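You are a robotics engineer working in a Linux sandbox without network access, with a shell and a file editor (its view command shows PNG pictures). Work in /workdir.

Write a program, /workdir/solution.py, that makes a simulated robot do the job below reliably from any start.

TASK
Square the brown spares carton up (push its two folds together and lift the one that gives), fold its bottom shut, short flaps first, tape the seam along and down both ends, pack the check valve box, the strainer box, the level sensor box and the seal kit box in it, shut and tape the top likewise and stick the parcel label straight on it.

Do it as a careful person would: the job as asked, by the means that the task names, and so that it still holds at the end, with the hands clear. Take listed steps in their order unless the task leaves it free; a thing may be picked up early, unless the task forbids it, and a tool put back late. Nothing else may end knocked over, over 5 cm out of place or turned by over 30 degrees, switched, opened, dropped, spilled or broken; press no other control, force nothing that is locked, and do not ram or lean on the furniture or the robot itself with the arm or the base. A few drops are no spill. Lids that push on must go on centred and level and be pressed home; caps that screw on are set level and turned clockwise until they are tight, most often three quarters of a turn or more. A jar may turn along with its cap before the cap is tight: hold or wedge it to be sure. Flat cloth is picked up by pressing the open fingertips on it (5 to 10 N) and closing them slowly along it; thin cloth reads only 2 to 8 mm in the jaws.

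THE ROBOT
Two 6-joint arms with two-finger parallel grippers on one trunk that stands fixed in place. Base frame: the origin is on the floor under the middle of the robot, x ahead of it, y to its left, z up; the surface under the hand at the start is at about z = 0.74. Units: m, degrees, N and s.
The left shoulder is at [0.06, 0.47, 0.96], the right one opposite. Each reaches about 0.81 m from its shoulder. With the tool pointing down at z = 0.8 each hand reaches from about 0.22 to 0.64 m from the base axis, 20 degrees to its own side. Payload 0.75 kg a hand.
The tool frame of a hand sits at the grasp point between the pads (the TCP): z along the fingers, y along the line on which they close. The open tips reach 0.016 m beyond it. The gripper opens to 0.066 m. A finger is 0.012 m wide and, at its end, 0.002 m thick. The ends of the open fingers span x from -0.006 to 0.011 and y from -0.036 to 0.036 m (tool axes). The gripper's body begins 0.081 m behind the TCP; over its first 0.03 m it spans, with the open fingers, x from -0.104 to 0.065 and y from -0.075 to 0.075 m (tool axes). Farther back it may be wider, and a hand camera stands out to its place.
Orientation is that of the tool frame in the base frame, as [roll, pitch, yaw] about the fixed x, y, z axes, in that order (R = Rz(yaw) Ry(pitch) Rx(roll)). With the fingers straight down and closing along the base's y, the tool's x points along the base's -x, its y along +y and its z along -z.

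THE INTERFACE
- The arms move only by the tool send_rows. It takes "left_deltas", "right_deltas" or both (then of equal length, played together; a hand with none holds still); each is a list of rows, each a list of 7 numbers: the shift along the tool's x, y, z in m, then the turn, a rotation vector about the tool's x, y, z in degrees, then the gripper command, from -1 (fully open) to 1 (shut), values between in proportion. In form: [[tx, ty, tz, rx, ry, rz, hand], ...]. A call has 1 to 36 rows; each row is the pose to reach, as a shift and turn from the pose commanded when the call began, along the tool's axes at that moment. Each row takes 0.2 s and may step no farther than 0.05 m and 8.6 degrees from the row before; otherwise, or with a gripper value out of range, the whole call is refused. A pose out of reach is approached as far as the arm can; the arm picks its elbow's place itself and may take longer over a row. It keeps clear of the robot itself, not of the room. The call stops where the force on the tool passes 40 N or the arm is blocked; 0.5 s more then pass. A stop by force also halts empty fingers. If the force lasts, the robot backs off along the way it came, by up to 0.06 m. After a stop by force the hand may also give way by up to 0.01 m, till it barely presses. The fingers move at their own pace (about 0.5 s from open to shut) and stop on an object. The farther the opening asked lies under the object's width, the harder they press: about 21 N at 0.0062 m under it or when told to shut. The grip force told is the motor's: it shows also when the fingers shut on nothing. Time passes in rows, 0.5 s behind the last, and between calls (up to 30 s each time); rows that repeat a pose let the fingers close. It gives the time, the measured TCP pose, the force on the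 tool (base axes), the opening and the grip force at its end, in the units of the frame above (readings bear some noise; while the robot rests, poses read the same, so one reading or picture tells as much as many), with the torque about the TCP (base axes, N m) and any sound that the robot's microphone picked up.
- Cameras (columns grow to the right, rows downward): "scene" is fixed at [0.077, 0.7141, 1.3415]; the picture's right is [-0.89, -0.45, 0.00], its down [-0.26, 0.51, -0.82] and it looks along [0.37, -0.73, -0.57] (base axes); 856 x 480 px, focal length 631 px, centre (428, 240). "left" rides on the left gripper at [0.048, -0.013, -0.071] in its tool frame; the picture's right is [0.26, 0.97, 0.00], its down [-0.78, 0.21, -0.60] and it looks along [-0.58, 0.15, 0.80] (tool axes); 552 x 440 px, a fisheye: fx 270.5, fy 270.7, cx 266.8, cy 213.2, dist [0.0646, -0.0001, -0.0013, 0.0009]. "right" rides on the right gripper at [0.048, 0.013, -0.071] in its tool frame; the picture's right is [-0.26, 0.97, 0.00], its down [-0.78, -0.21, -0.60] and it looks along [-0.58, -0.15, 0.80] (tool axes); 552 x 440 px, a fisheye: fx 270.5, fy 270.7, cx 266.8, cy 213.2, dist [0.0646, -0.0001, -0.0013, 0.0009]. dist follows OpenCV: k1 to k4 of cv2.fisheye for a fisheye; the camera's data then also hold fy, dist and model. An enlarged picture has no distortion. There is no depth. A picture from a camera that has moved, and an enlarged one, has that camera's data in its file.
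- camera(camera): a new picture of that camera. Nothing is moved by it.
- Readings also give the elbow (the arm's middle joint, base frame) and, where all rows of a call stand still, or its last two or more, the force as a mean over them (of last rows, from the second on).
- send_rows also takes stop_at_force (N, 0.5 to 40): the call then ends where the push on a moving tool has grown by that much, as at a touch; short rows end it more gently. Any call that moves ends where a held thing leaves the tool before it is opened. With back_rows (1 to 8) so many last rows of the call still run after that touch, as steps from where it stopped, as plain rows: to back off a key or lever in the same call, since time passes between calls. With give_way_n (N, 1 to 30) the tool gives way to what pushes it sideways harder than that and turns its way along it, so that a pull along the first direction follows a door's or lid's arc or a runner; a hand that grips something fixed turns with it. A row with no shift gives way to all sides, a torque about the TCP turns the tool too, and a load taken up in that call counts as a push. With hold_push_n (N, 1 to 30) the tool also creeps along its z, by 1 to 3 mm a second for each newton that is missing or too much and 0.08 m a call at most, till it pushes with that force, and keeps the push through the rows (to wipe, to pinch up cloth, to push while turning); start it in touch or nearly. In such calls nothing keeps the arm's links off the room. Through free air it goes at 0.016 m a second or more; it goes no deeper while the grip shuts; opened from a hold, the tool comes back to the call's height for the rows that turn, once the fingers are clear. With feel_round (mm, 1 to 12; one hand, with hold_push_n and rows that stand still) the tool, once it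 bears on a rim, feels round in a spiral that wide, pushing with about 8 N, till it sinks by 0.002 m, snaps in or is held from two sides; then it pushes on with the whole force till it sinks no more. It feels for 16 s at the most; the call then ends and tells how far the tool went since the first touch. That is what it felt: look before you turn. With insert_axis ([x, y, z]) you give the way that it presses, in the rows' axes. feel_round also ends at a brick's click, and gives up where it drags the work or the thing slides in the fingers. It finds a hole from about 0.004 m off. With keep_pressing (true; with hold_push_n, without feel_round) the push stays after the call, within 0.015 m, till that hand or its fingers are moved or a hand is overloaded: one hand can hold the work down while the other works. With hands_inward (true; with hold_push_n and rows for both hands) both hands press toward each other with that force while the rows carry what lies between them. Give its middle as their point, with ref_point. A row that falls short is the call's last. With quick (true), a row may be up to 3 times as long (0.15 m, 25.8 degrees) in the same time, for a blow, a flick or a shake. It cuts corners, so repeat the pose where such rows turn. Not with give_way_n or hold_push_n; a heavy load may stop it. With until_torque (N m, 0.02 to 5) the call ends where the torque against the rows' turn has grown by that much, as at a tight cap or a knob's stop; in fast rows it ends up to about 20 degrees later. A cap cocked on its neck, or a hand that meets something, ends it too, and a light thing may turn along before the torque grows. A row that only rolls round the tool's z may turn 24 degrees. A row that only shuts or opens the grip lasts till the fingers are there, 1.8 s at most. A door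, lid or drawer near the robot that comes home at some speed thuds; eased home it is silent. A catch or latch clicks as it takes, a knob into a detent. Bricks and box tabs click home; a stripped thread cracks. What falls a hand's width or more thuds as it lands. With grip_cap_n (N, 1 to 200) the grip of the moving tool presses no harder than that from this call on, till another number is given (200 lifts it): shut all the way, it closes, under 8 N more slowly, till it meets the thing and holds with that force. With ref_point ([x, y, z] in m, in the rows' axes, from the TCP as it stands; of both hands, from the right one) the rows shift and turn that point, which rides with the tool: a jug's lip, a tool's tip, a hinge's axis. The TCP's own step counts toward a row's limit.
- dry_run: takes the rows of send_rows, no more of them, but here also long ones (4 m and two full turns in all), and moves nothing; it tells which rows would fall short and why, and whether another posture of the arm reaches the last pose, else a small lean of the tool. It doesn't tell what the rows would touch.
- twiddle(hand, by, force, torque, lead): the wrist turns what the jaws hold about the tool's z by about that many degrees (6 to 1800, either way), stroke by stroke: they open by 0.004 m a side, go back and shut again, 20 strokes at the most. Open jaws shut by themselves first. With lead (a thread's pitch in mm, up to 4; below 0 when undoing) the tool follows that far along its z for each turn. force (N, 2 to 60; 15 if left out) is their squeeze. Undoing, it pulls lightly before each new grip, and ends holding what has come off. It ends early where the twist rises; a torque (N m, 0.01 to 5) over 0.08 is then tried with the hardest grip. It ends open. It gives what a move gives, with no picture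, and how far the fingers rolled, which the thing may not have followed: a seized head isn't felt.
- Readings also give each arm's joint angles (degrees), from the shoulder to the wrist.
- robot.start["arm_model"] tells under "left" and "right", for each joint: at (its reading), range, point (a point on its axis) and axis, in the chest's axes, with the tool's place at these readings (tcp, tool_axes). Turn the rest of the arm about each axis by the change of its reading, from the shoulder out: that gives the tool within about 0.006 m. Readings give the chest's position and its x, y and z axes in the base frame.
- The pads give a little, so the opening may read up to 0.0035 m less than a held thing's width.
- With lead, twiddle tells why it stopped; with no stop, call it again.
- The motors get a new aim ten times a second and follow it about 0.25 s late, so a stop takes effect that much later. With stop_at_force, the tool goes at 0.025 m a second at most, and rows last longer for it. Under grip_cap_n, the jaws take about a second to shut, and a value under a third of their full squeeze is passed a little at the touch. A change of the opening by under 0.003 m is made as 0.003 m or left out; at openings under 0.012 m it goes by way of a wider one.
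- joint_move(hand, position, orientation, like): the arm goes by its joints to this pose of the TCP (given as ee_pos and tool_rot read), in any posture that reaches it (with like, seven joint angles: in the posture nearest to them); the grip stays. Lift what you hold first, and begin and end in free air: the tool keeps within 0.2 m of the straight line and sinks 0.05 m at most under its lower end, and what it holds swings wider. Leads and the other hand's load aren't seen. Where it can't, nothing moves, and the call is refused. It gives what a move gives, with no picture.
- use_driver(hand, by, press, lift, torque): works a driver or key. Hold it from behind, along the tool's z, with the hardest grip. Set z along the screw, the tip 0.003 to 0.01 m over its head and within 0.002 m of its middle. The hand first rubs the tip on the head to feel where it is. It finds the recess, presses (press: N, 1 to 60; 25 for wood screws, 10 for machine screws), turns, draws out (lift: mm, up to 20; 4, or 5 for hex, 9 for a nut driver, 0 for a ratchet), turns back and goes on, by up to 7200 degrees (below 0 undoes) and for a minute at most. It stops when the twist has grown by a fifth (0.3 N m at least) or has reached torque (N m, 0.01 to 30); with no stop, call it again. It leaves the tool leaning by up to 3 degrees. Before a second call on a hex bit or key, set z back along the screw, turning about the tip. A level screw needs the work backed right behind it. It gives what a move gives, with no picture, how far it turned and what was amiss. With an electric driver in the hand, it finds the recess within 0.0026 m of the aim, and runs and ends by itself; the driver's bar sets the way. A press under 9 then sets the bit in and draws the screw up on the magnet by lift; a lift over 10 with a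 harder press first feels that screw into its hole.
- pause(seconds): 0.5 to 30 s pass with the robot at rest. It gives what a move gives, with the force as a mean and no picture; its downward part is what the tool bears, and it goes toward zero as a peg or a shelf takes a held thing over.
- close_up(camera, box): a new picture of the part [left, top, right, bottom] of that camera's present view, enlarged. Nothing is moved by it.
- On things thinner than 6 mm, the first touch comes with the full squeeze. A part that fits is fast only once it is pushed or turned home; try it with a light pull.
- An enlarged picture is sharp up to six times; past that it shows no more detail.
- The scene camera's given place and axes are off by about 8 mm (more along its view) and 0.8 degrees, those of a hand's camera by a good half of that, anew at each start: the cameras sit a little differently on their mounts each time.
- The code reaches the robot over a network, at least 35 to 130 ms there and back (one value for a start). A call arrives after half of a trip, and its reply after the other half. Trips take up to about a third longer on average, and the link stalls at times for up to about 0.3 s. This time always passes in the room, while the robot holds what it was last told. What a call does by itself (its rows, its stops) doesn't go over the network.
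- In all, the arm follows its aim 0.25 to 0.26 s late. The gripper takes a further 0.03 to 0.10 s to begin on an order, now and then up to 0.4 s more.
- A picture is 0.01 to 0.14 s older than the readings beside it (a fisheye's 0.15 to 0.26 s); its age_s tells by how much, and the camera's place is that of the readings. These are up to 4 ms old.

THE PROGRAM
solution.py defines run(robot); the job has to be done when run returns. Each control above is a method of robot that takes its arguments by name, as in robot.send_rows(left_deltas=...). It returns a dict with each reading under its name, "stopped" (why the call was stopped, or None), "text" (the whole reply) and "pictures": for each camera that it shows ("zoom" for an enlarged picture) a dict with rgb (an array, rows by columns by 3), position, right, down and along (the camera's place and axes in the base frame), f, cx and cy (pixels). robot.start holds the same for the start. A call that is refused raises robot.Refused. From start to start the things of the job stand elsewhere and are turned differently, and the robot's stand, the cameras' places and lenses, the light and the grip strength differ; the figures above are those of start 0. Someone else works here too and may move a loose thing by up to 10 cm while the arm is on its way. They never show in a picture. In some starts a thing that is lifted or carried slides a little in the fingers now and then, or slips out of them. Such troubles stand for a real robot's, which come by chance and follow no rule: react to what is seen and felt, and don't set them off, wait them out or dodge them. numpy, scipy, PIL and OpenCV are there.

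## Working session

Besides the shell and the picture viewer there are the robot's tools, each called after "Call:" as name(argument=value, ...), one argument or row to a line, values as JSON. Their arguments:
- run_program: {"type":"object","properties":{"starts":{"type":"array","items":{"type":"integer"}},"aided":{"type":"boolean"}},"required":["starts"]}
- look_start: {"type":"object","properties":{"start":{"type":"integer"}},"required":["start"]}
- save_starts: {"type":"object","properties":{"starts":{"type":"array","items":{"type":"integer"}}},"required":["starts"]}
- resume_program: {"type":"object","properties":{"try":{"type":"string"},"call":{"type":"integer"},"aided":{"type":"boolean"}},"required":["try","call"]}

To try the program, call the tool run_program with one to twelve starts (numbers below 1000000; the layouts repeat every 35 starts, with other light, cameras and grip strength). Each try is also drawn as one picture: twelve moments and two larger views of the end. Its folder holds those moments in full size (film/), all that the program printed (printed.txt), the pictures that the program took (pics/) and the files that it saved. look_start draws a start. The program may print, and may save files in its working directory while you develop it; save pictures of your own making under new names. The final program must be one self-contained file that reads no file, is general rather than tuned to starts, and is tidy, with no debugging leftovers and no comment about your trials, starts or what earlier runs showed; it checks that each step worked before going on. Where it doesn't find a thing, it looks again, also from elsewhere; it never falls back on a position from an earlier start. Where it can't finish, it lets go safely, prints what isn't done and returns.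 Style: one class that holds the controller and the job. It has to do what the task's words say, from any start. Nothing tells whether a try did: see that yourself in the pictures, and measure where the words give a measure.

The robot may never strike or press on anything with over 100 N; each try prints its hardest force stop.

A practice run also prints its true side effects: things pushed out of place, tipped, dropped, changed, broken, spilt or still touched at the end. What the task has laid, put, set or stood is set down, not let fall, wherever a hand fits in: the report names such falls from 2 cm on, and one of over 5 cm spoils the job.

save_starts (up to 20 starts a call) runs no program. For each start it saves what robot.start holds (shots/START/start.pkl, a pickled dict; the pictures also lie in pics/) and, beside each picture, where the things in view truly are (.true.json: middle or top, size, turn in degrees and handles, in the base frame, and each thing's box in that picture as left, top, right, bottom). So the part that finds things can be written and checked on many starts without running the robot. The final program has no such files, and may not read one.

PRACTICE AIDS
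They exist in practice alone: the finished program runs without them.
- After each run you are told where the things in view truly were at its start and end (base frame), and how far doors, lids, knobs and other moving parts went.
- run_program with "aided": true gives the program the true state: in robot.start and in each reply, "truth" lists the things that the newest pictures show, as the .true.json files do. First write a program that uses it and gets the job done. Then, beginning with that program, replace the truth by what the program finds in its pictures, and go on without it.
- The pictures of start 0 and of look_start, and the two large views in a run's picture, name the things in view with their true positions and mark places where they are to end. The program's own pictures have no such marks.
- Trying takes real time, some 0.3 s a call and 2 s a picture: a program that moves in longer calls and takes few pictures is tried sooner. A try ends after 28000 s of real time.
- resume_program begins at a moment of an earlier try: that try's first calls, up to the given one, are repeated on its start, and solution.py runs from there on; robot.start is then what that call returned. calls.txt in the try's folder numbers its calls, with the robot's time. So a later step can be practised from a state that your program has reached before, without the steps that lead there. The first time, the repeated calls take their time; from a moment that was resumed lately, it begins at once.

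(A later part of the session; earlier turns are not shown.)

```bash
cd /workdir && ls && ls src dev && cat mk && cat src/00_geom.py
```

```text
dev
last
lg
lg2
mk
mt
old
pics
runs
shots
solution.py
src
start0
tmp
tools_montage.py
dev:
an.py
an_base.py
an_cal.py
an_cal2.py
an_tape.py
an_tape2.py
an_tape3.py
base.py
consts.py
devtail.py
e1.py
e2.py
e3.py
e4.py
e5.py
lay.py
mock.py
plot_lay.py
x1.py
x10.py
x11.py
x12.py
x13.py
x14.py
x2.py
x3.py
x4.py
x5.py
x6.py
x7.py
x8.py
x9.py

src:
00_geom.py
20_motion.py
#!/usr/bin/env python3
# ./mk dev/exp.py [run state]  -> dev solution.py ;  ./mk final -> clean solution.py
import sys,glob,pickle,base64,zlib,os
os.chdir('/workdir')
src=''.join(open(f).read() for f in sorted(glob.glob('src/*.py')) if sys.argv[1]=='final' or '99_' not in f)
if sys.argv[1]!='final':
    st=''
    if len(sys.argv)>2:
        raw=open(f'runs/{sys.argv[2]}/state_{sys.argv[3]}.pkl','rb').read(); st=base64.b64encode(zlib.compress(raw)).decode(); print('resume call',pickle.loads(raw)['n'])
    src+=open('dev/devtail.py').read()+open('dev/consts.py').read()+f'STATE={st!r}\nFROM={(sys.argv[3] if st else None)!r}\n'+open(sys.argv[1]).read()
compile(src,'solution.py','exec'); open('solution.py','w').write(src)
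"""Erects, tapes, packs and labels a carton with two soft arms."""
from functools import lru_cache

import cv2
import numpy as np
from scipy.ndimage import map_coordinates
from scipy.optimize import least_squares
from scipy.spatial.distance import cdist
from scipy.spatial.transform import Rotation

TABLE = 0.74
UP = np.array([0.0, 0.0, 1.0])
SIDE = {"left": 1, "right": -1}
LOW = np.array([-175.0, -104, 2, -175, -105, -175])
HIGH = np.array([175.0, 70, 178, 175, 126, 175])
GIVE = np.array([0.6, 0.21, 0.25, 0.6, 0.5, 0.6])
JAW = 0.066
TIP = 0.016

# The carton. Its frame lies on the table under its middle, x along the seam toward the left hand.
LONG, WIDE, WALL, FLAP = 0.22, 0.15, 0.096, 0.075
END = 0.113
SHUT = {"bottom": 0.174, "top": 0.1}

# The tape gun as it lies: x along the handle toward the roller, z up.
ROLLER, ROLLER_RADIUS = np.array([0.1415, -0.0505, 0]), 0.012
GUN_HEIGHT, GUN_MASS = 0.029, 0.45

BOXES = {"level sensor": (0.08, 0.04, 0.03), "check valve": (0.07, 0.045, 0.035),
         "strainer": (0.06, 0.04, 0.04), "seal kit": (0.055, 0.045, 0.028)}
LABEL, LABEL_HEIGHT = (0.076, 0.114), 0.075


class Trouble(Exception):
    """A step could not be done."""


# ---------------------------------------------------------------- geometry

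def vec(*values):
    return np.array(values, float)


def unit(v):
    v = np.asarray(v, float)
    return v / np.linalg.norm(v, axis=-1, keepdims=True)


def sin(degrees):
    return np.sin(np.radians(degrees))


def cos(degrees):
    return np.cos(np.radians(degrees))


def heading(v):
    return np.degrees(np.arctan2(v[1], v[0]))


def wrap(degrees, period=360):
    return (degrees + period / 2) % period - period / 2


def rx(degrees):
    c, s = cos(degrees), sin(degrees)
    return np.array([[1, 0, 0], [0, c, -s], [0, s, c]])


def ry(degrees):
    c, s = cos(degrees), sin(degrees)
    return np.array([[c, 0, s], [0, 1, 0], [-s, 0, c]])


def rz(degrees):
    c, s = cos(degrees), sin(degrees)
    return np.array([[c, -s, 0], [s, c, 0], [0, 0, 1]])


def turn(rotvec):
    return cv2.Rodrigues(np.radians(np.asarray(rotvec, float)))[0]


def turn_of(matrix):
    return Rotation.from_matrix(matrix[:3, :3]).as_rotvec(degrees=True)


def pose(position=(0, 0, 0), matrix=None):
    frame = np.eye(4)
    frame[:3, 3] = position
    if matrix is not None:
        frame[:3, :3] = matrix
    return frame


def inv(frame):
    return pose(-frame[:3, :3].T @ frame[:3, 3], frame[:3, :3].T)


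def carry(frame, points):
    return np.asarray(points, float) @ frame[:3, :3].T + frame[:3, 3]


def shifted(frame, by):
    return pose(frame[:3, 3] + np.asarray(by, float), frame[:3, :3])


def blend(a, b, share):
    return pose(a[:3, 3] + (b[:3, 3] - a[:3, 3]) * share,
                a[:3, :3] @ turn(turn_of(inv(a) @ b) * share))


def aim(z, x=None, y=None):
    """Axes with the given z, and with x or y as near to the given one as can be."""
    z = unit(z)
    x = unit(np.cross(y, z)) if x is None else unit(x - z * (np.asarray(x) @ z))
    return np.column_stack([x, np.cross(z, x), z])


def tool_at(place, matrix, point=(0, 0, 0)):
    """The tool pose that brings a point of the tool to a place."""
    return pose(np.asarray(place, float) - matrix @ np.asarray(point, float), matrix)


def on_table(x, y, yaw, height=0.0):
    return pose((x, y, TABLE + height), rz(yaw))


def yaw_of(frame):
    return heading(frame[:3, 0])


def block(frame, low, high):
    """An obstacle that spans from low to high in a frame."""
    low, high = np.asarray(low, float), np.asarray(high, float)
    return inv(frame @ pose((low + high) / 2)), (high - low) / 2


def distances(blocks, points):
    """How far each point lies outside each block (below 0: inside)."""
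    frames, halves = np.array([b[0] for b in blocks]), np.array([b[1] for b in blocks])
    out = np.abs(points @ frames[:, :3, :3].transpose(0, 2, 1) + frames[:, None, :3, 3]) - halves[:, None]
    return np.linalg.norm(np.maximum(out, 0), axis=2) + np.minimum(out.max(2), 0)


def spread(ways, step, twist):
    """Closely spaced poses along ways of equal length, the same number for each."""
    poses = [[] for _ in ways]
    for leg in range(len(ways[0]) - 1):
        moves = [inv(way[leg]) @ way[leg + 1] for way in ways]
        count = max(max(np.linalg.norm(m[:3, 3]) / step, np.linalg.norm(turn_of(m)) / twist) for m in moves)
        count = max(1, int(np.ceil(count - 1e-6)))
        for way, some in zip(ways, poses):
            some += [blend(way[leg], way[leg + 1], (i + 1) / count) for i in range(count)]
    return poses


# -------------------------------------------------------------- kinematics

def links(hand, q):
    """Tool pose, joint axes and joint places at the joint angles q."""
    s = SIDE[hand]
    waist = rz(-s * q[0])
    upper = waist @ ry(q[1])
    fore = upper @ ry(q[2])
    rolled = fore @ rz(-s * q[3])
    bent = rolled @ ry(q[4])
    shoulder = vec(0.06, 0.47 * s, 0.96)
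    elbow = shoulder + upper @ vec(0.06, 0, 0.3)
    wrist = elbow + 0.3 * fore[:, 2]
    tool = pose(wrist + 0.2 * bent[:, 2], bent @ rz(-s * q[5]))
    axes = [-s * UP, waist[:, 1], waist[:, 1], -s * fore[:, 2], rolled[:, 1], -s * bent[:, 2]]
    return tool, np.array(axes), np.array([shoulder, shoulder, elbow, wrist, wrist, wrist])


def forward(hand, q):
    return links(hand, q)[0]


def inverse(hand, tool, near=None, margin=3.0):
    """Joint angles for a tool pose (the wrist posture nearest to near), or None."""
    s = SIDE[hand]
    w = tool[:3, 3] - 0.2 * tool[:3, 2] - vec(0.06, 0.47 * s, 0.96)
    out, far, upper = np.hypot(w[0], w[1]), np.linalg.norm(w), np.hypot(0.06, 0.3)
    if not 0.1 < far < 0.602:
        return None
    lean = np.degrees(np.arctan2(out, w[2]) - np.arccos((far ** 2 + upper ** 2 - 0.09) / (2 * far * upper)))
    q1, q2 = -s * heading(w), lean - heading((0.3, 0.06))
    q3 = heading((w[2] - upper * cos(lean), out - upper * sin(lean))) % 360 - q2
    m = (rz(-s * q1) @ ry(q2 + q3)).T @ tool[:3, :3]
    q4, q6 = -s * heading(m[:2, 2]), -s * heading((-m[2, 0], m[2, 1]))
    q5 = np.degrees(np.arccos(np.clip(m[2, 2], -1, 1)))
    both = [vec(q1, q2, q3, wrap(q4), q5, wrap(q6)), vec(q1, q2, q3, wrap(q4 + 180), -q5, wrap(q6 + 180))]
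    if near is None:
        q = min(both, key=lambda q: abs(q[3]))
    else:
        q = min(both, key=lambda q: np.abs(q - near)[3:5].sum())
    return q if (q > LOW + margin).all() and (q < HIGH - margin).all() else None


def trace(hand, q, poses):
    """The joint path from q through closely spaced poses, or None."""
    path = [q]
    for tool in poses:
        path.append(inverse(hand, tool, path[-1], 1.5))
        if path[-1] is None or np.abs(path[-1] - path[-2]).max() > 60:
            return None
    return path[1:]


def postures(hand, way):
    """The joint paths along a way, one for each wrist posture that can follow it."""
    q = inverse(hand, way[0], None, -360)
    if q is None:
        return []
    poses = way[:1] + spread([way], 0.03, 10)[0]
    paths = [trace(hand, first, poses) for first in (q, vec(*q[:3], wrap(q[3] + 180), -q[4], wrap(q[5] + 180)))]
    return [np.array(path) for path in paths if path]


def strain(path):
    """How near a joint path comes to limits, to a straight elbow or to a straight wrist (0: not near)."""
    limit = np.minimum(path - LOW, HIGH - path).min()
    return (max(0, 12 - limit) / 6) ** 2 + (max(0, 60 - path[:, 2].min()) / 12) ** 2 + (
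        max(0, 20 - np.abs(path[:, 4]).min()) / 10) ** 2


def weight_torques(hand, q, load=None):
    """Torque of the arm's own weight, and of a load (mass, place in the tool), on each joint."""
    tool, axes, places = links(hand, q)
    shoulder, elbow, wrist = places[1:4]
    masses = [(1, 0.80, shoulder + 0.65 * (elbow - shoulder)), (2, 0.32, elbow + 0.35 * (wrist - elbow)),
              (3, 0.41, elbow + 0.85 * (wrist - elbow)), (4, 0.12, carry(tool, (0, 0, -0.15))),
              (5, 0.55, carry(tool, (-0.015, 0, -0.1)))]
    if load is not None:
        masses.append((5, load[0], carry(tool, load[1])))
    torques = np.zeros(6)
    for last, mass, place in masses:
        lever = place - places[:last + 1]
        torques[:last + 1] += 9.81 * mass * (axes[:last + 1, 1] * lever[:, 0] - axes[:last + 1, 0] * lever[:, 1])
    return torques


def push_torques(hand, q, force, point=(0, 0, 0)):
    """The joint torques with which a point of the tool exerts a force."""
    tool, axes, places = links(hand, q)
    return (axes * np.cross(carry(tool, point) - places, force)).sum(1)


@lru_cache(maxsize=None)
def hand_points(opening=JAW):
    """Outermost points of the gripper in the tool frame."""
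    points = []
    for s in (-1, 1):
        points += [(x, s * (opening / 2 + 0.002), 0.016) for x in (-0.006, 0.008)]
        points += [(x, s * (opening / 2 + y), -0.058) for x in (-0.031, 0.028) for y in (0.006, 0.028)]
        points += [(x, s * (opening / 2 + y), -0.02) for x in (-0.018, 0.018) for y in (0.003, 0.014)]
        points += [(x, s * 0.075, z) for x in (-0.025, 0.025) for z in (-0.078, -0.105)]
        points += [(x, s * 0.025, z) for x in (0.04, 0.065) for z in (-0.07, -0.095)]
        points += [(x, s * 0.022, z) for x in (-0.115, -0.06) for z in (-0.088, -0.135)]
        points += [(x, s * 0.035, z) for x in (-0.035, 0.035) for z in (-0.15, -0.22)]
    return np.array(points)


# ----------------------------------------------------------------- cameras

def project(view, points):
    local = (np.asarray(points, float) - view["pose"][:3, 3]) @ view["pose"][:3, :3]
    if view.get("model") == "fisheye":
        out = np.hypot(local[..., 0], local[..., 1]) + 1e-12
        angle = np.arctan2(out, local[..., 2])
        scale = angle * np.polyval([*view["dist"][::-1], 1], angle ** 2) / out
    else:
        scale = 1 / np.maximum(local[..., 2], 1e-3)
    return local[..., :2] * scale[..., None] * (view["f"], view.get("fy", view["f"])) + (view["cx"], view["cy"])


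def rays(view, pixels):
    flat = (np.asarray(pixels, float) - (view["cx"], view["cy"])) / (view["f"], view.get("fy", view["f"]))
    depth = np.ones(flat.shape[:-1])
    if view.get("model") == "fisheye":
        angle = out = np.linalg.norm(flat, axis=-1) + 1e-12
        for _ in range(8):
            angle = out / np.polyval([*view["dist"][::-1], 1], angle ** 2)
        flat, depth = flat * (np.sin(angle) / out)[..., None], np.cos(angle)
    return unit(np.concatenate([flat, depth[..., None]], -1)) @ view["pose"][:3, :3].T


def on_level(view, pixels, height):
    ray, eye = rays(view, pixels), view["pose"][:3, 3]
    return eye + ray * ((height - eye[2]) / np.minimum(ray[..., 2], -0.02))[..., None]


def camera_pose(picture):
    axes = np.column_stack([picture["right"], picture["down"], picture["along"]])
    return pose(picture["position"], Rotation.from_matrix(axes).as_matrix())


def nudge(values):
    """A small pose from a shift in mm and a turn in degrees."""
    return pose(np.asarray(values[:3]) / 1000, turn(values[3:6]))
```

```bash
cd /workdir && cat src/20_motion.py && cat dev/devtail.py && cat dev/mock.py
```

```text
# --------------------------------------------------------------- the robot

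class CartonPacker:
    """The controller of both arms, and the job."""

    def __init__(self, robot):
        self.robot = robot
        self.reading = robot.start
        self.heard = []
        self.offset = {hand: np.zeros(6) for hand in SIDE}
        self.flex = {hand: vec(0, 0, -0.1, -0.1, -0.1, 0) for hand in SIDE}
        self.mount = {hand: inv(self.read_pose(hand)) @ camera_pose(robot.start["pictures"][hand]) for hand in SIDE}
        self.mount_error = {hand: np.eye(4) for hand in SIDE}
        self.scene_error = np.eye(4)
        self.load = {hand: None for hand in SIDE}
        self.cargo = {hand: np.zeros((0, 3)) for hand in SIDE}
        self.gap = {hand: JAW for hand in SIDE}
        self.push = {hand: np.zeros(3) for hand in SIDE}
        self.tip = {hand: np.zeros(3) for hand in SIDE}
        self.command = {hand: self.read_pose(hand) for hand in SIDE}
        self.goal = {hand: self.joints(hand) for hand in SIDE}
        self.drag = {hand: np.zeros(6) for hand in SIDE}
        self.trim = {hand: np.zeros(6) for hand in SIDE}
        self.adrift = {hand: True for hand in SIDE}
        self.blocks = {"table": block(pose(), (0, -2, 0), (2, 2, TABLE)),
                       "stand": block(pose(), (-1, -0.7, 0), (0.18, 0.7, 0.83))}
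        self.things = {}

    # ---- readings

    def call(self, name, **arguments):
        reply = getattr(self.robot, name)(**arguments)
        self.reading = {**self.reading, **reply}
        self.heard += str(reply.get("heard", "")).replace(",", " ").split()
        return reply

    def read_pose(self, hand):
        axes = Rotation.from_euler("xyz", self.reading[hand + "_tool_rot"], degrees=True)
        return pose(self.reading[hand + "_ee_pos"], axes.as_matrix())

    def read_joints(self, hand):
        return np.delete(np.array(self.reading[hand + "_joint angles"], float), 2)

    def joint_error(self, hand, q):
        return self.offset[hand] + self.flex[hand] * weight_torques(hand, q, self.load[hand])

    def joints(self, hand):
        """The true joint angles, as far as the calibration knows them."""
        q = self.read_joints(hand)
        return q + self.joint_error(hand, q)

    def where(self, hand):
        return forward(hand, self.joints(hand))

    def aimed(self, hand):
        return forward(hand, self.goal[hand])

    def opening(self, hand):
        return self.reading[hand + "_opening"]

    # ---- motion

    def command_for(self, hand, q, drag, push=(0, 0, 0)):
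        """The pose to ask for, so that the joints come to rest at q despite sag, friction and a push."""
        torques = weight_torques(hand, q, self.load[hand])
        sag = vec(0, 0.21, 0.08, 0.6, 0.25, 0) * torques
        friction = vec(0.13, 0.5 + 0.06 * torques[1], 0.25, 0.1, 0.15, 0.15)
        asked = q - self.joint_error(hand, q) - sag + friction * drag + self.trim[hand]
        asked += GIVE * push_torques(hand, q, push, self.tip[hand])
        asked[2] = max(asked[2], 19)
        return forward(hand, asked)

    def anchor(self, hand):
        """Makes the commanded pose known again, in free air."""
        q, self.trim[hand], self.drag[hand] = self.joints(hand), np.zeros(6), np.zeros(6)
        target = self.command_for(hand, q, 0)
        angles = Rotation.from_matrix(target[:3, :3]).as_euler("xyz", degrees=True)
        try:
            reply = self.call("joint_move", hand=hand, position=target[:3, 3].tolist(), orientation=angles.tolist(),
                              like=np.insert(q, 2, 0).tolist())
        except self.robot.Refused:
            return
        self.command[hand], self.goal[hand], self.adrift[hand] = target, q, bool(reply["stopped"])

    def follow(self, paths, gaps=None, pushes=None, rest=0):
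        """Plays joint paths of one or both arms together.

        gaps are the jaws' openings: one value, or a list spread over the path.
        pushes are forces to exert; they build up along the path and then stay.
        """
        moving = max(len(path) for path in paths.values())
        steps = [{} for _ in range(moving + rest)]
        for hand, path in paths.items():
            q, drag = self.goal[hand], self.drag[hand]
            gap = np.atleast_1d((gaps or {}).get(hand, self.gap[hand]))
            push = np.asarray((pushes or {}).get(hand, self.push[hand]), float)
            for i, step in enumerate(steps):
                goal, share = path[min(i, len(path) - 1)], min((i + 1) / moving, 1)
                drag = np.clip(drag + (goal - q) / 0.4, -1, 1)
                force = self.push[hand] + (push - self.push[hand]) * share
                step[hand] = (self.command_for(hand, goal, drag, force), goal, drag, force,
                              np.interp(share, np.linspace(0, 1, len(gap)), gap))
                q = goal
        stops = 0
        while steps:
            steps = self.bridged(steps)
            stopped = self.send(steps[:36])
            if not stopped:
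                steps = steps[36:]
                continue
            stops += 1
            if stops > 1 or "force" not in stopped:
                raise Trouble(stopped)
            misses = [sum(np.abs(step[hand][1] - self.goal[hand]).sum() for hand in step) for step in steps[:36]]
            steps = steps[int(np.argmin(misses)):]

    def bridged(self, steps):
        """The steps, with more of them wherever one would be too long for a row."""
        hands, out = list(steps[0]), []
        last = {hand: self.command[hand] for hand in hands}
        for step in steps:
            between = spread([[last[hand], step[hand][0]] for hand in hands], 0.045, 8.2)
            out += [{hand: (poses[i], *step[hand][1:]) for hand, poses in zip(hands, between)}
                    for i in range(len(between[0]))]
            last = {hand: step[hand][0] for hand in hands}
        return out

    def send(self, steps):
        """Sends one call of rows and tells why it stopped, if it did."""
        rows = {}
        for hand in steps[0]:
            moves = [(inv(self.command[hand]) @ step[hand][0], 1 - 2 * step[hand][4] / JAW) for step in steps]
            rows[hand + "_deltas"] = [[*map(float, (*move[:3, 3], *turn_of(move), np.clip(grip, -1, 1)))]
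                                      for move, grip in moves]
        stopped = self.call("send_rows", **rows)["stopped"]
        for hand, step in steps[-1].items():
            self.command[hand], self.goal[hand], self.drag[hand], self.push[hand], self.gap[hand] = step
        for hand in SIDE:
            if stopped and (hand in steps[0] or hand in stopped):
                self.command[hand], self.goal[hand] = self.read_pose(hand), self.joints(hand)
                self.adrift[hand], self.push[hand] = True, np.zeros(3)
        return stopped

    def glide(self, left=None, right=None, step=0.02, twist=6.0, rest=1, **options):
        """Moves the tools along straight lines through the given poses."""
        ways = {hand: way if isinstance(way, list) else [way]
                for hand, way in (("left", left), ("right", right)) if way is not None}
        legs = max(len(way) for way in ways.values())
        ways = {hand: [self.aimed(hand)] + (way + [way[-1]] * legs)[:legs] for hand, way in ways.items()}
        paths = {}
        for hand, poses in zip(ways, spread(list(ways.values()), step, twist)):
            paths[hand] = trace(hand, self.goal[hand], poses)
            if paths[hand] is None:
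                raise Trouble(f"the {hand} hand cannot reach {poses[-1][:3, 3].round(3)}")
        self.follow(paths, rest=rest, **options)

    def settle(self, *hands, within=0.002, rounds=3):
        """Trims the command till the tools stand where they are aimed."""
        for _ in range(rounds):
            off = [hand for hand in hands
                   if np.linalg.norm(self.where(hand)[:3, 3] - self.aimed(hand)[:3, 3]) > within]
            if not off:
                break
            for hand in off:
                self.trim[hand] = np.clip(self.trim[hand] + 0.8 * (self.goal[hand] - self.joints(hand)), -1.5, 1.5)
            self.follow({hand: [self.goal[hand]] for hand in off}, rest=1)

    def jaws(self, left=None, right=None):
        gaps = {hand: gap for hand, gap in (("left", left), ("right", right)) if gap is not None}
        self.follow({hand: [self.goal[hand]] for hand in gaps}, gaps, rest=3)

    def press(self, hand, force):
        """Builds up a force, or lets it go, where the tool stands."""
        self.follow({hand: [self.goal[hand]] * 3}, pushes={hand: force}, rest=1)

    # ---- free travel

    def body(self, hand, q, gap=JAW):
        """Points of the hand, of what it holds and of the forearm, and the thickness round each."""
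        tool, _, places = links(hand, q)
        points = np.vstack([carry(tool, np.vstack([hand_points(gap), self.cargo[hand]])),
                            np.linspace(places[2], places[3], 7)])
        return points, 0.04 * (np.arange(len(points)) >= len(points) - 7)

    def room(self, hand, q, without=(), gap=JAW):
        """The free space between an arm and each obstacle, the other arm last."""
        points, thick = self.body(hand, q, gap)
        blocks = [value for name, value in self.blocks.items() if name not in without]
        space = (distances(blocks, points) - thick).min(1)
        if "arm" in without:
            return space
        other = "left" if hand == "right" else "right"
        others, thicker = self.body(other, self.goal[other])
        return np.append(space, (cdist(points, others) - thick[:, None] - thicker).min() - 0.02)

    def route(self, hand, goal):
        """Joint waypoints to the goal that keep clear of all obstacles."""
        start, lever = self.goal[hand], vec(10, 10, 8, 4, 4, 3) / 1000
        need = np.minimum(0.03, np.minimum(self.room(hand, start), self.room(hand, goal)) - 0.003)
        known = {}

        def free(a, b):
            key = (*a, *b)
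            if key not in known:
                shares = np.linspace(0, 1, 3 + int(np.abs(b - a) @ lever / 0.04))[1:]
                shares = shares[np.argsort(np.abs(shares - 0.5))]
                known[key] = all((self.room(hand, a + (b - a) * share) >= need).all() for share in shares)
            return known[key]

        def exits(q):
            tool = forward(hand, q)
            moves = [UP * 0.06, UP * 0.13, UP * 0.22, -tool[:3, 2] * 0.06, UP * 0.07 - tool[:3, 2] * 0.1]
            found = [inverse(hand, shifted(tool, move), q) for move in moves]
            found += [q - vec(0, more, 0, 0, 0, 0) for more in (15, 30, 50)]
            return [q] + [p for p in found if p is not None and abs(p[3] - q[3]) < 60 and p[1] > -70]

        ways = [[start, a, b, goal] for a in exits(start) for b in exits(goal)]
        ways.sort(key=lambda way: (np.abs(np.diff(way, axis=0)) @ lever).sum())
        chance = np.random.default_rng(0)
        for way in [ways[i] for i in chance.integers(len(ways), size=400)]:
            middle = (way[1] + way[2]) / 2 + chance.normal(size=6) * (20, 15, 20, 15, 25, 15) - (0, 20, 0, 0, 0, 0)
            ways.append(way[:2] + [np.clip(middle, LOW + (10, 35, 45, 10, 10, 10), HIGH - 20)] + way[2:])
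        for way in ways:
            legs = [(a, b) for a, b in zip(way, way[1:]) if a is not b]
            if all(free(a, b) for a, b in legs):
                return [b for _, b in legs]
        raise Trouble(f"the {hand} arm finds no free way")

    def travel(self, hand, goal, gap=None):
        """Moves an arm through free air to joint angles."""
        if self.adrift[hand]:
            self.anchor(hand)
        self.trim[hand], path = np.zeros(6), [self.goal[hand]]
        for end in self.route(hand, goal):
            probes = [forward(hand, q) for q in np.linspace(path[-1], end, 13)]
            moves = [inv(a) @ b for a, b in zip(probes, probes[1:])]
            count = 12 * max(max(np.linalg.norm(m[:3, 3]) / 0.035, np.linalg.norm(turn_of(m)) / 7) for m in moves)
            count = int(np.ceil(max(count, np.abs(end - path[-1]).max() / 10, 1)))
            path += list(np.linspace(path[-1], end, count + 1)[1:])
        self.follow({hand: path[1:]}, None if gap is None else {hand: gap}, {hand: np.zeros(3)}, rest=1)

    def approach(self, hand, *ways, gap=None):
        """Goes to the start of the easiest way, in a posture that can follow it. Tells which way that is."""
        options = [(strain(path) + np.abs(path[0] - self.goal[hand]).sum() / 400, i, path[0])
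                   for i, way in enumerate(ways) for path in postures(hand, way)]
        if not options:
            raise Trouble(f"the {hand} hand cannot work at {ways[0][-1][:3, 3].round(3)}")
        _, which, first = min(options, key=lambda option: option[0])
        self.travel(hand, first, gap)
        return which

    def park(self, hand):
        self.travel(hand, vec(-5, -25, 95, 0, 90, 0))

    # ---- pictures

    def view_of(self, camera, picture):
        view = {key: picture[key] for key in ("rgb", "f", "fy", "cx", "cy", "dist", "model") if key in picture}
        view["camera"], view["told"] = camera, camera_pose(picture)
        if camera == "scene":
            view["pose"] = self.scene_error @ view["told"]
        else:
            view["q"], view["opening"] = self.read_joints(camera), self.opening(camera)
            view["lens"] = inv(self.read_pose(camera) @ self.mount[camera]) @ view["told"]
            view["pose"] = self.where(camera) @ self.mount[camera] @ self.mount_error[camera] @ view["lens"]
        return view

    def look(self, camera):
        return self.view_of(camera, self.call("camera", camera=camera)["pictures"][camera])


# ======== development only
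import time,signal,pickle,builtins,base64,zlib,traceback
np.set_printoptions(precision=4, suppress=True, linewidth=200)
_T0=time.time(); _LOG=[]
def log(*a):
    if not _LOG: _LOG.append(open('log.txt','w'))
    builtins.print(*a,file=_LOG[0],flush=True)
def keep(name,obj): pickle.dump(obj,open(name+'.pkl','wb'))
def thing(tr,n): return [t for t in tr if t['name']==n][0]
WATCH=[]
def brief(truth):
    o=[];c=''
    for t in truth or []:
        n=t['name'].replace('brown spares carton','C')
        if 'now' in t: o.append(f"{''.join(w[0] for w in n.split()[1:])}={t['now']:.0f}")
        elif n=='C': c+=f"C={t['centre']} yaw {t['yaw']} tilt {t['tilt']} "
        elif any(w in n for w in WATCH): c+=f"{n.split()[-1]}={t['centre']} y{t['yaw']} t{t['tilt']} "
    return c+' '.join(sorted(o))
class Dev(CartonPacker):
    n=0; limit=2400
    def call(s,name,**kw):
        if time.time()-_T0>s.limit: raise SystemExit('watchdog')
        signal.alarm(400)
        r=super().call(name,**kw); s.n+=1
        if r.get('stopped'): log('STOP',s.n,r['stopped'])
        for k in r:
            if 'sound' in k or 'hear' in k: log('SOUND',s.n,r[k]); s.sounds=[*getattr(s,'sounds',[]),(k,r[k])]
        return r
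    def show(s,tag='',*hands):
        for h in hands or SIDE:
            M=s.where(h); C=s.aimed(h)
            log(f"[{s.n}] {tag} {h[0]} p={M[:3,3].round(3)} e={np.round(1000*(M[:3,3]-C[:3,3])).astype(int)} a={turn_of(M@inv(C)).round(1)} F={np.round(s.reading[h+'_ft_force']).astype(int)} o={s.opening(h)} q={s.read_joints(h).round().astype(int)}")
    def snap(s,tag,X=None,half=.3,cam='scene'):
        if cam!='scene' or X is None: r=s.call('camera',camera=cam); p=r['pictures'][cam]
        else:
            v=s.scene0; u=project(v,X); hx=np.clip(half*v['f']/np.linalg.norm(X-v['pose'][:3,3]),72,420); hy=hx*.56
            x=np.clip(u[0],hx,856-hx); y=np.clip(u[1],hy,480-hy)
            r=s.call('close_up',camera='scene',box=[int(x-hx),int(y-hy),int(x+hx),int(y+hy)]); p=r['pictures']['zoom']
        cv2.imwrite(f's{s.n:04d}_{tag}.jpg',p['rgb'][...,::-1]); s.truth=r.get('truth'); log(f'    [{s.n}]',tag,brief(s.truth))
        v=s.view_of(cam,p); keep(f's{s.n:04d}',(v,s.truth)); return v
    def mark(s,name):
        keep('state_'+name,{**{k:v for k,v in s.__dict__.items() if k not in('robot','reading')},'reading':{k:v for k,v in s.reading.items() if k not in('pictures','truth','text')}}); log('== mark',name,'call',s.n,'t',s.reading['time_s'],'wall',int(time.time()-_T0))
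def begin(robot):
    signal.alarm(400)
    c=Dev.__new__(Dev)
    if STATE:
        c.__dict__.update(pickle.loads(zlib.decompress(base64.b64decode(STATE)))); c.robot=robot; c.reading={**c.reading,**robot.start}
        if not hasattr(c,'gap'): c.gap={h:(1-c.grip[h])*.033 for h in SIDE}; c.push={h:np.zeros(3) for h in SIDE}; c.tip={h:np.zeros(3) for h in SIDE}
    else:
        c.__init__(robot); c.scene0=c.view_of('scene',robot.start['pictures']['scene']); c.truth0=robot.start.get('truth')
        c.which=int(np.argmin([np.linalg.norm(np.array(p)-c.scene0['told'][:3,3]) for p in CAMS]))
        if c.which in CAL:
            for h in SIDE:
                b=np.array(CAL[c.which][h]); c.offset[h]=b[:6]; c.flex[h]=b[12:18]; c.mount_error[h]=nudge(b[6:12])
    return c
def peek(c,tag,X,w=170):
    u=project(c.scene0,X); h=int(w*.6); x=int(np.clip(u[0],w,856-w)); y=int(np.clip(u[1],h,480-h))
    r=c.call('close_up',camera='scene',box=[x-w,y-h,x+w,y+h]); c.truth=r.get('truth'); log(f'    [{c.n}]',tag,brief(c.truth))
    cv2.imwrite(f's{c.n:04d}_{tag}.jpg',r['pictures']['zoom']['rgb'][...,::-1])
PARK=vec(-15,-10,80,0,90,0)
def gun_truth(c,guess):
    t=thing(c.truth,'blue tape gun')
    if 'handles' not in t: return guess
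    d=np.array(t['handles'][0])-t['centre']
    def res(x):
        R=guess[:3,:3]@turn(x); h=np.hypot(*R[:2,0])
        return [*(1000*(R@vec(-.0935,-.017,0)-d)),wrap(heading(R[:,0])-t['yaw'])*h*2,2*(np.degrees(np.arccos(R[2,2]))-t['tilt']),*(x*.02)]
    return pose(t['centre'],guess[:3,:3]@turn(least_squares(res,np.zeros(3)).x))

import os; MOCK=bool(os.environ.get('MOCKRUN'))
def stand_truth(c):
    t=thing(c.truth,'brown spares carton'); w=[x['now'] for x in c.truth if x['name'].endswith(('left wall','right wall'))]; th=w[0] if w else 90
    R=rz(t['yaw']+180); return pose(vec(*t['centre'][:2],TABLE)+R@vec(-.075*cos(th),-.075*sin(th),0),R)
# offline kinematic stand-in: python3 dev/mock.py START...   (runs solution.py in tmp/mock)
import sys,os,pickle,glob,json,runpy,signal,numpy as np,traceback
os.environ['MOCKRUN']='1'
from scipy.spatial.transform import Rotation
os.chdir('/workdir'); S=runpy.run_path('solution.py'); g=S['run'].__globals__; forward,inverse,pose,turn,inv=[g[k] for k in 'forward inverse pose turn inv'.split()]
class Refused(Exception): pass
class Mock:
    Refused=Refused
    def __init__(s,k):
        st=pickle.load(open(f'/workdir/shots/{k}/start.pkl','rb')); s.pics={c:st[c] for c in('scene','left','right')} if 'scene' in st else st['pictures']
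        tr={}
        for f in glob.glob(f'/workdir/shots/{k}/**/*.true.json',recursive=True):
            d=json.load(open(f)); d=d if isinstance(d,list) else d['things']
            for t in d: tr[t['name']]=t
        tr.setdefault('blue tape gun',dict(name='blue tape gun',centre={22:[.611,-.48,.769],14:[.493,-.593,.769]}.get(k,[.52,-.5,.769]),yaw={22:28}.get(k,12),tilt=0))
        s.truth=list(tr.values()); s.r={k:v for k,v in st.items() if k not in s.pics}; s.t=0; s.rows=0
        s.q={h:np.delete(np.array(st[h+'_joint angles'],float),2) for h in('left','right')}; s.cmd={h:forward(h,s.q[h]) for h in s.q}; s.o={h:.066 for h in s.q}
        if g.get('STATE'):
            import zlib,base64; d=pickle.loads(zlib.decompress(base64.b64decode(g['STATE']))); s.cmd=dict(d['command']); s.truth=d.get('truth') or s.truth
            s.q={h:np.delete(np.array(d['reading'][h+'_joint angles'],float),2) for h in s.q}
        s.start=s.rep(pictures=s.pics,truth=s.truth)
    def rep(s,**kw):
        r=dict(s.r); r.update(stopped=None,time_s=s.t,text='')
        for h,q in s.q.items():
            T=forward(h,q); r[h+'_ee_pos']=T[:3,3].tolist(); r[h+'_tool_rot']=Rotation.from_matrix(T[:3,:3]).as_euler('xyz',degrees=True).tolist(); r[h+'_joint angles']=np.insert(q,2,0).tolist(); r[h+'_opening']=s.o[h]
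        r.update(kw); return r
    def send_rows(s,left_deltas=None,right_deltas=None,**kw):
        for h,rows in(('left',left_deltas),('right',right_deltas)):
            if not rows: continue
            assert 1<=len(rows)<=36; base=prev=s.cmd[h]
            for r in rows:
                T=base@pose(r[:3],turn(r[3:6])); d=inv(prev)@T
                if np.linalg.norm(d[:3,3])>.05 or np.linalg.norm(g['turn_of'](d))>8.6: raise Refused(f'row too long {h}')
                q=inverse(h,T,s.q[h],0)
                if q is None: print('  mock: unreachable',h,T[:3,3].round(3))
                else: s.q[h]=q
                prev=T; s.o[h]=(1-r[6])*.033
            s.cmd[h]=prev; n=len(rows)
        s.t+=.2*n+.6; return s.rep()
    def joint_move(s,hand,position,orientation,like=None):
        T=pose(position,Rotation.from_euler('xyz',orientation,degrees=True).as_matrix()); s.q[hand]=inverse(hand,T,np.delete(np.array(like),2),0); s.cmd[hand]=T; s.t+=1; return s.rep()
    def camera(s,camera): return s.rep(pictures={camera:s.pics[camera]},truth=s.truth)
    def close_up(s,camera,box): return s.rep(pictures={'zoom':s.pics[camera]},truth=s.truth)
    def pause(s,seconds): s.t+=seconds; return s.rep()
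os.makedirs('tmp/mock',exist_ok=True); os.chdir('tmp/mock')
for k in map(int,sys.argv[1:]):
    m=Mock(k)
    try: S['run'](m); print(k,'ok t=%.0f'%m.t)
    except Exception: print(k,'FAILED',''.join(traceback.format_exc().splitlines(True)[-7:]))
```

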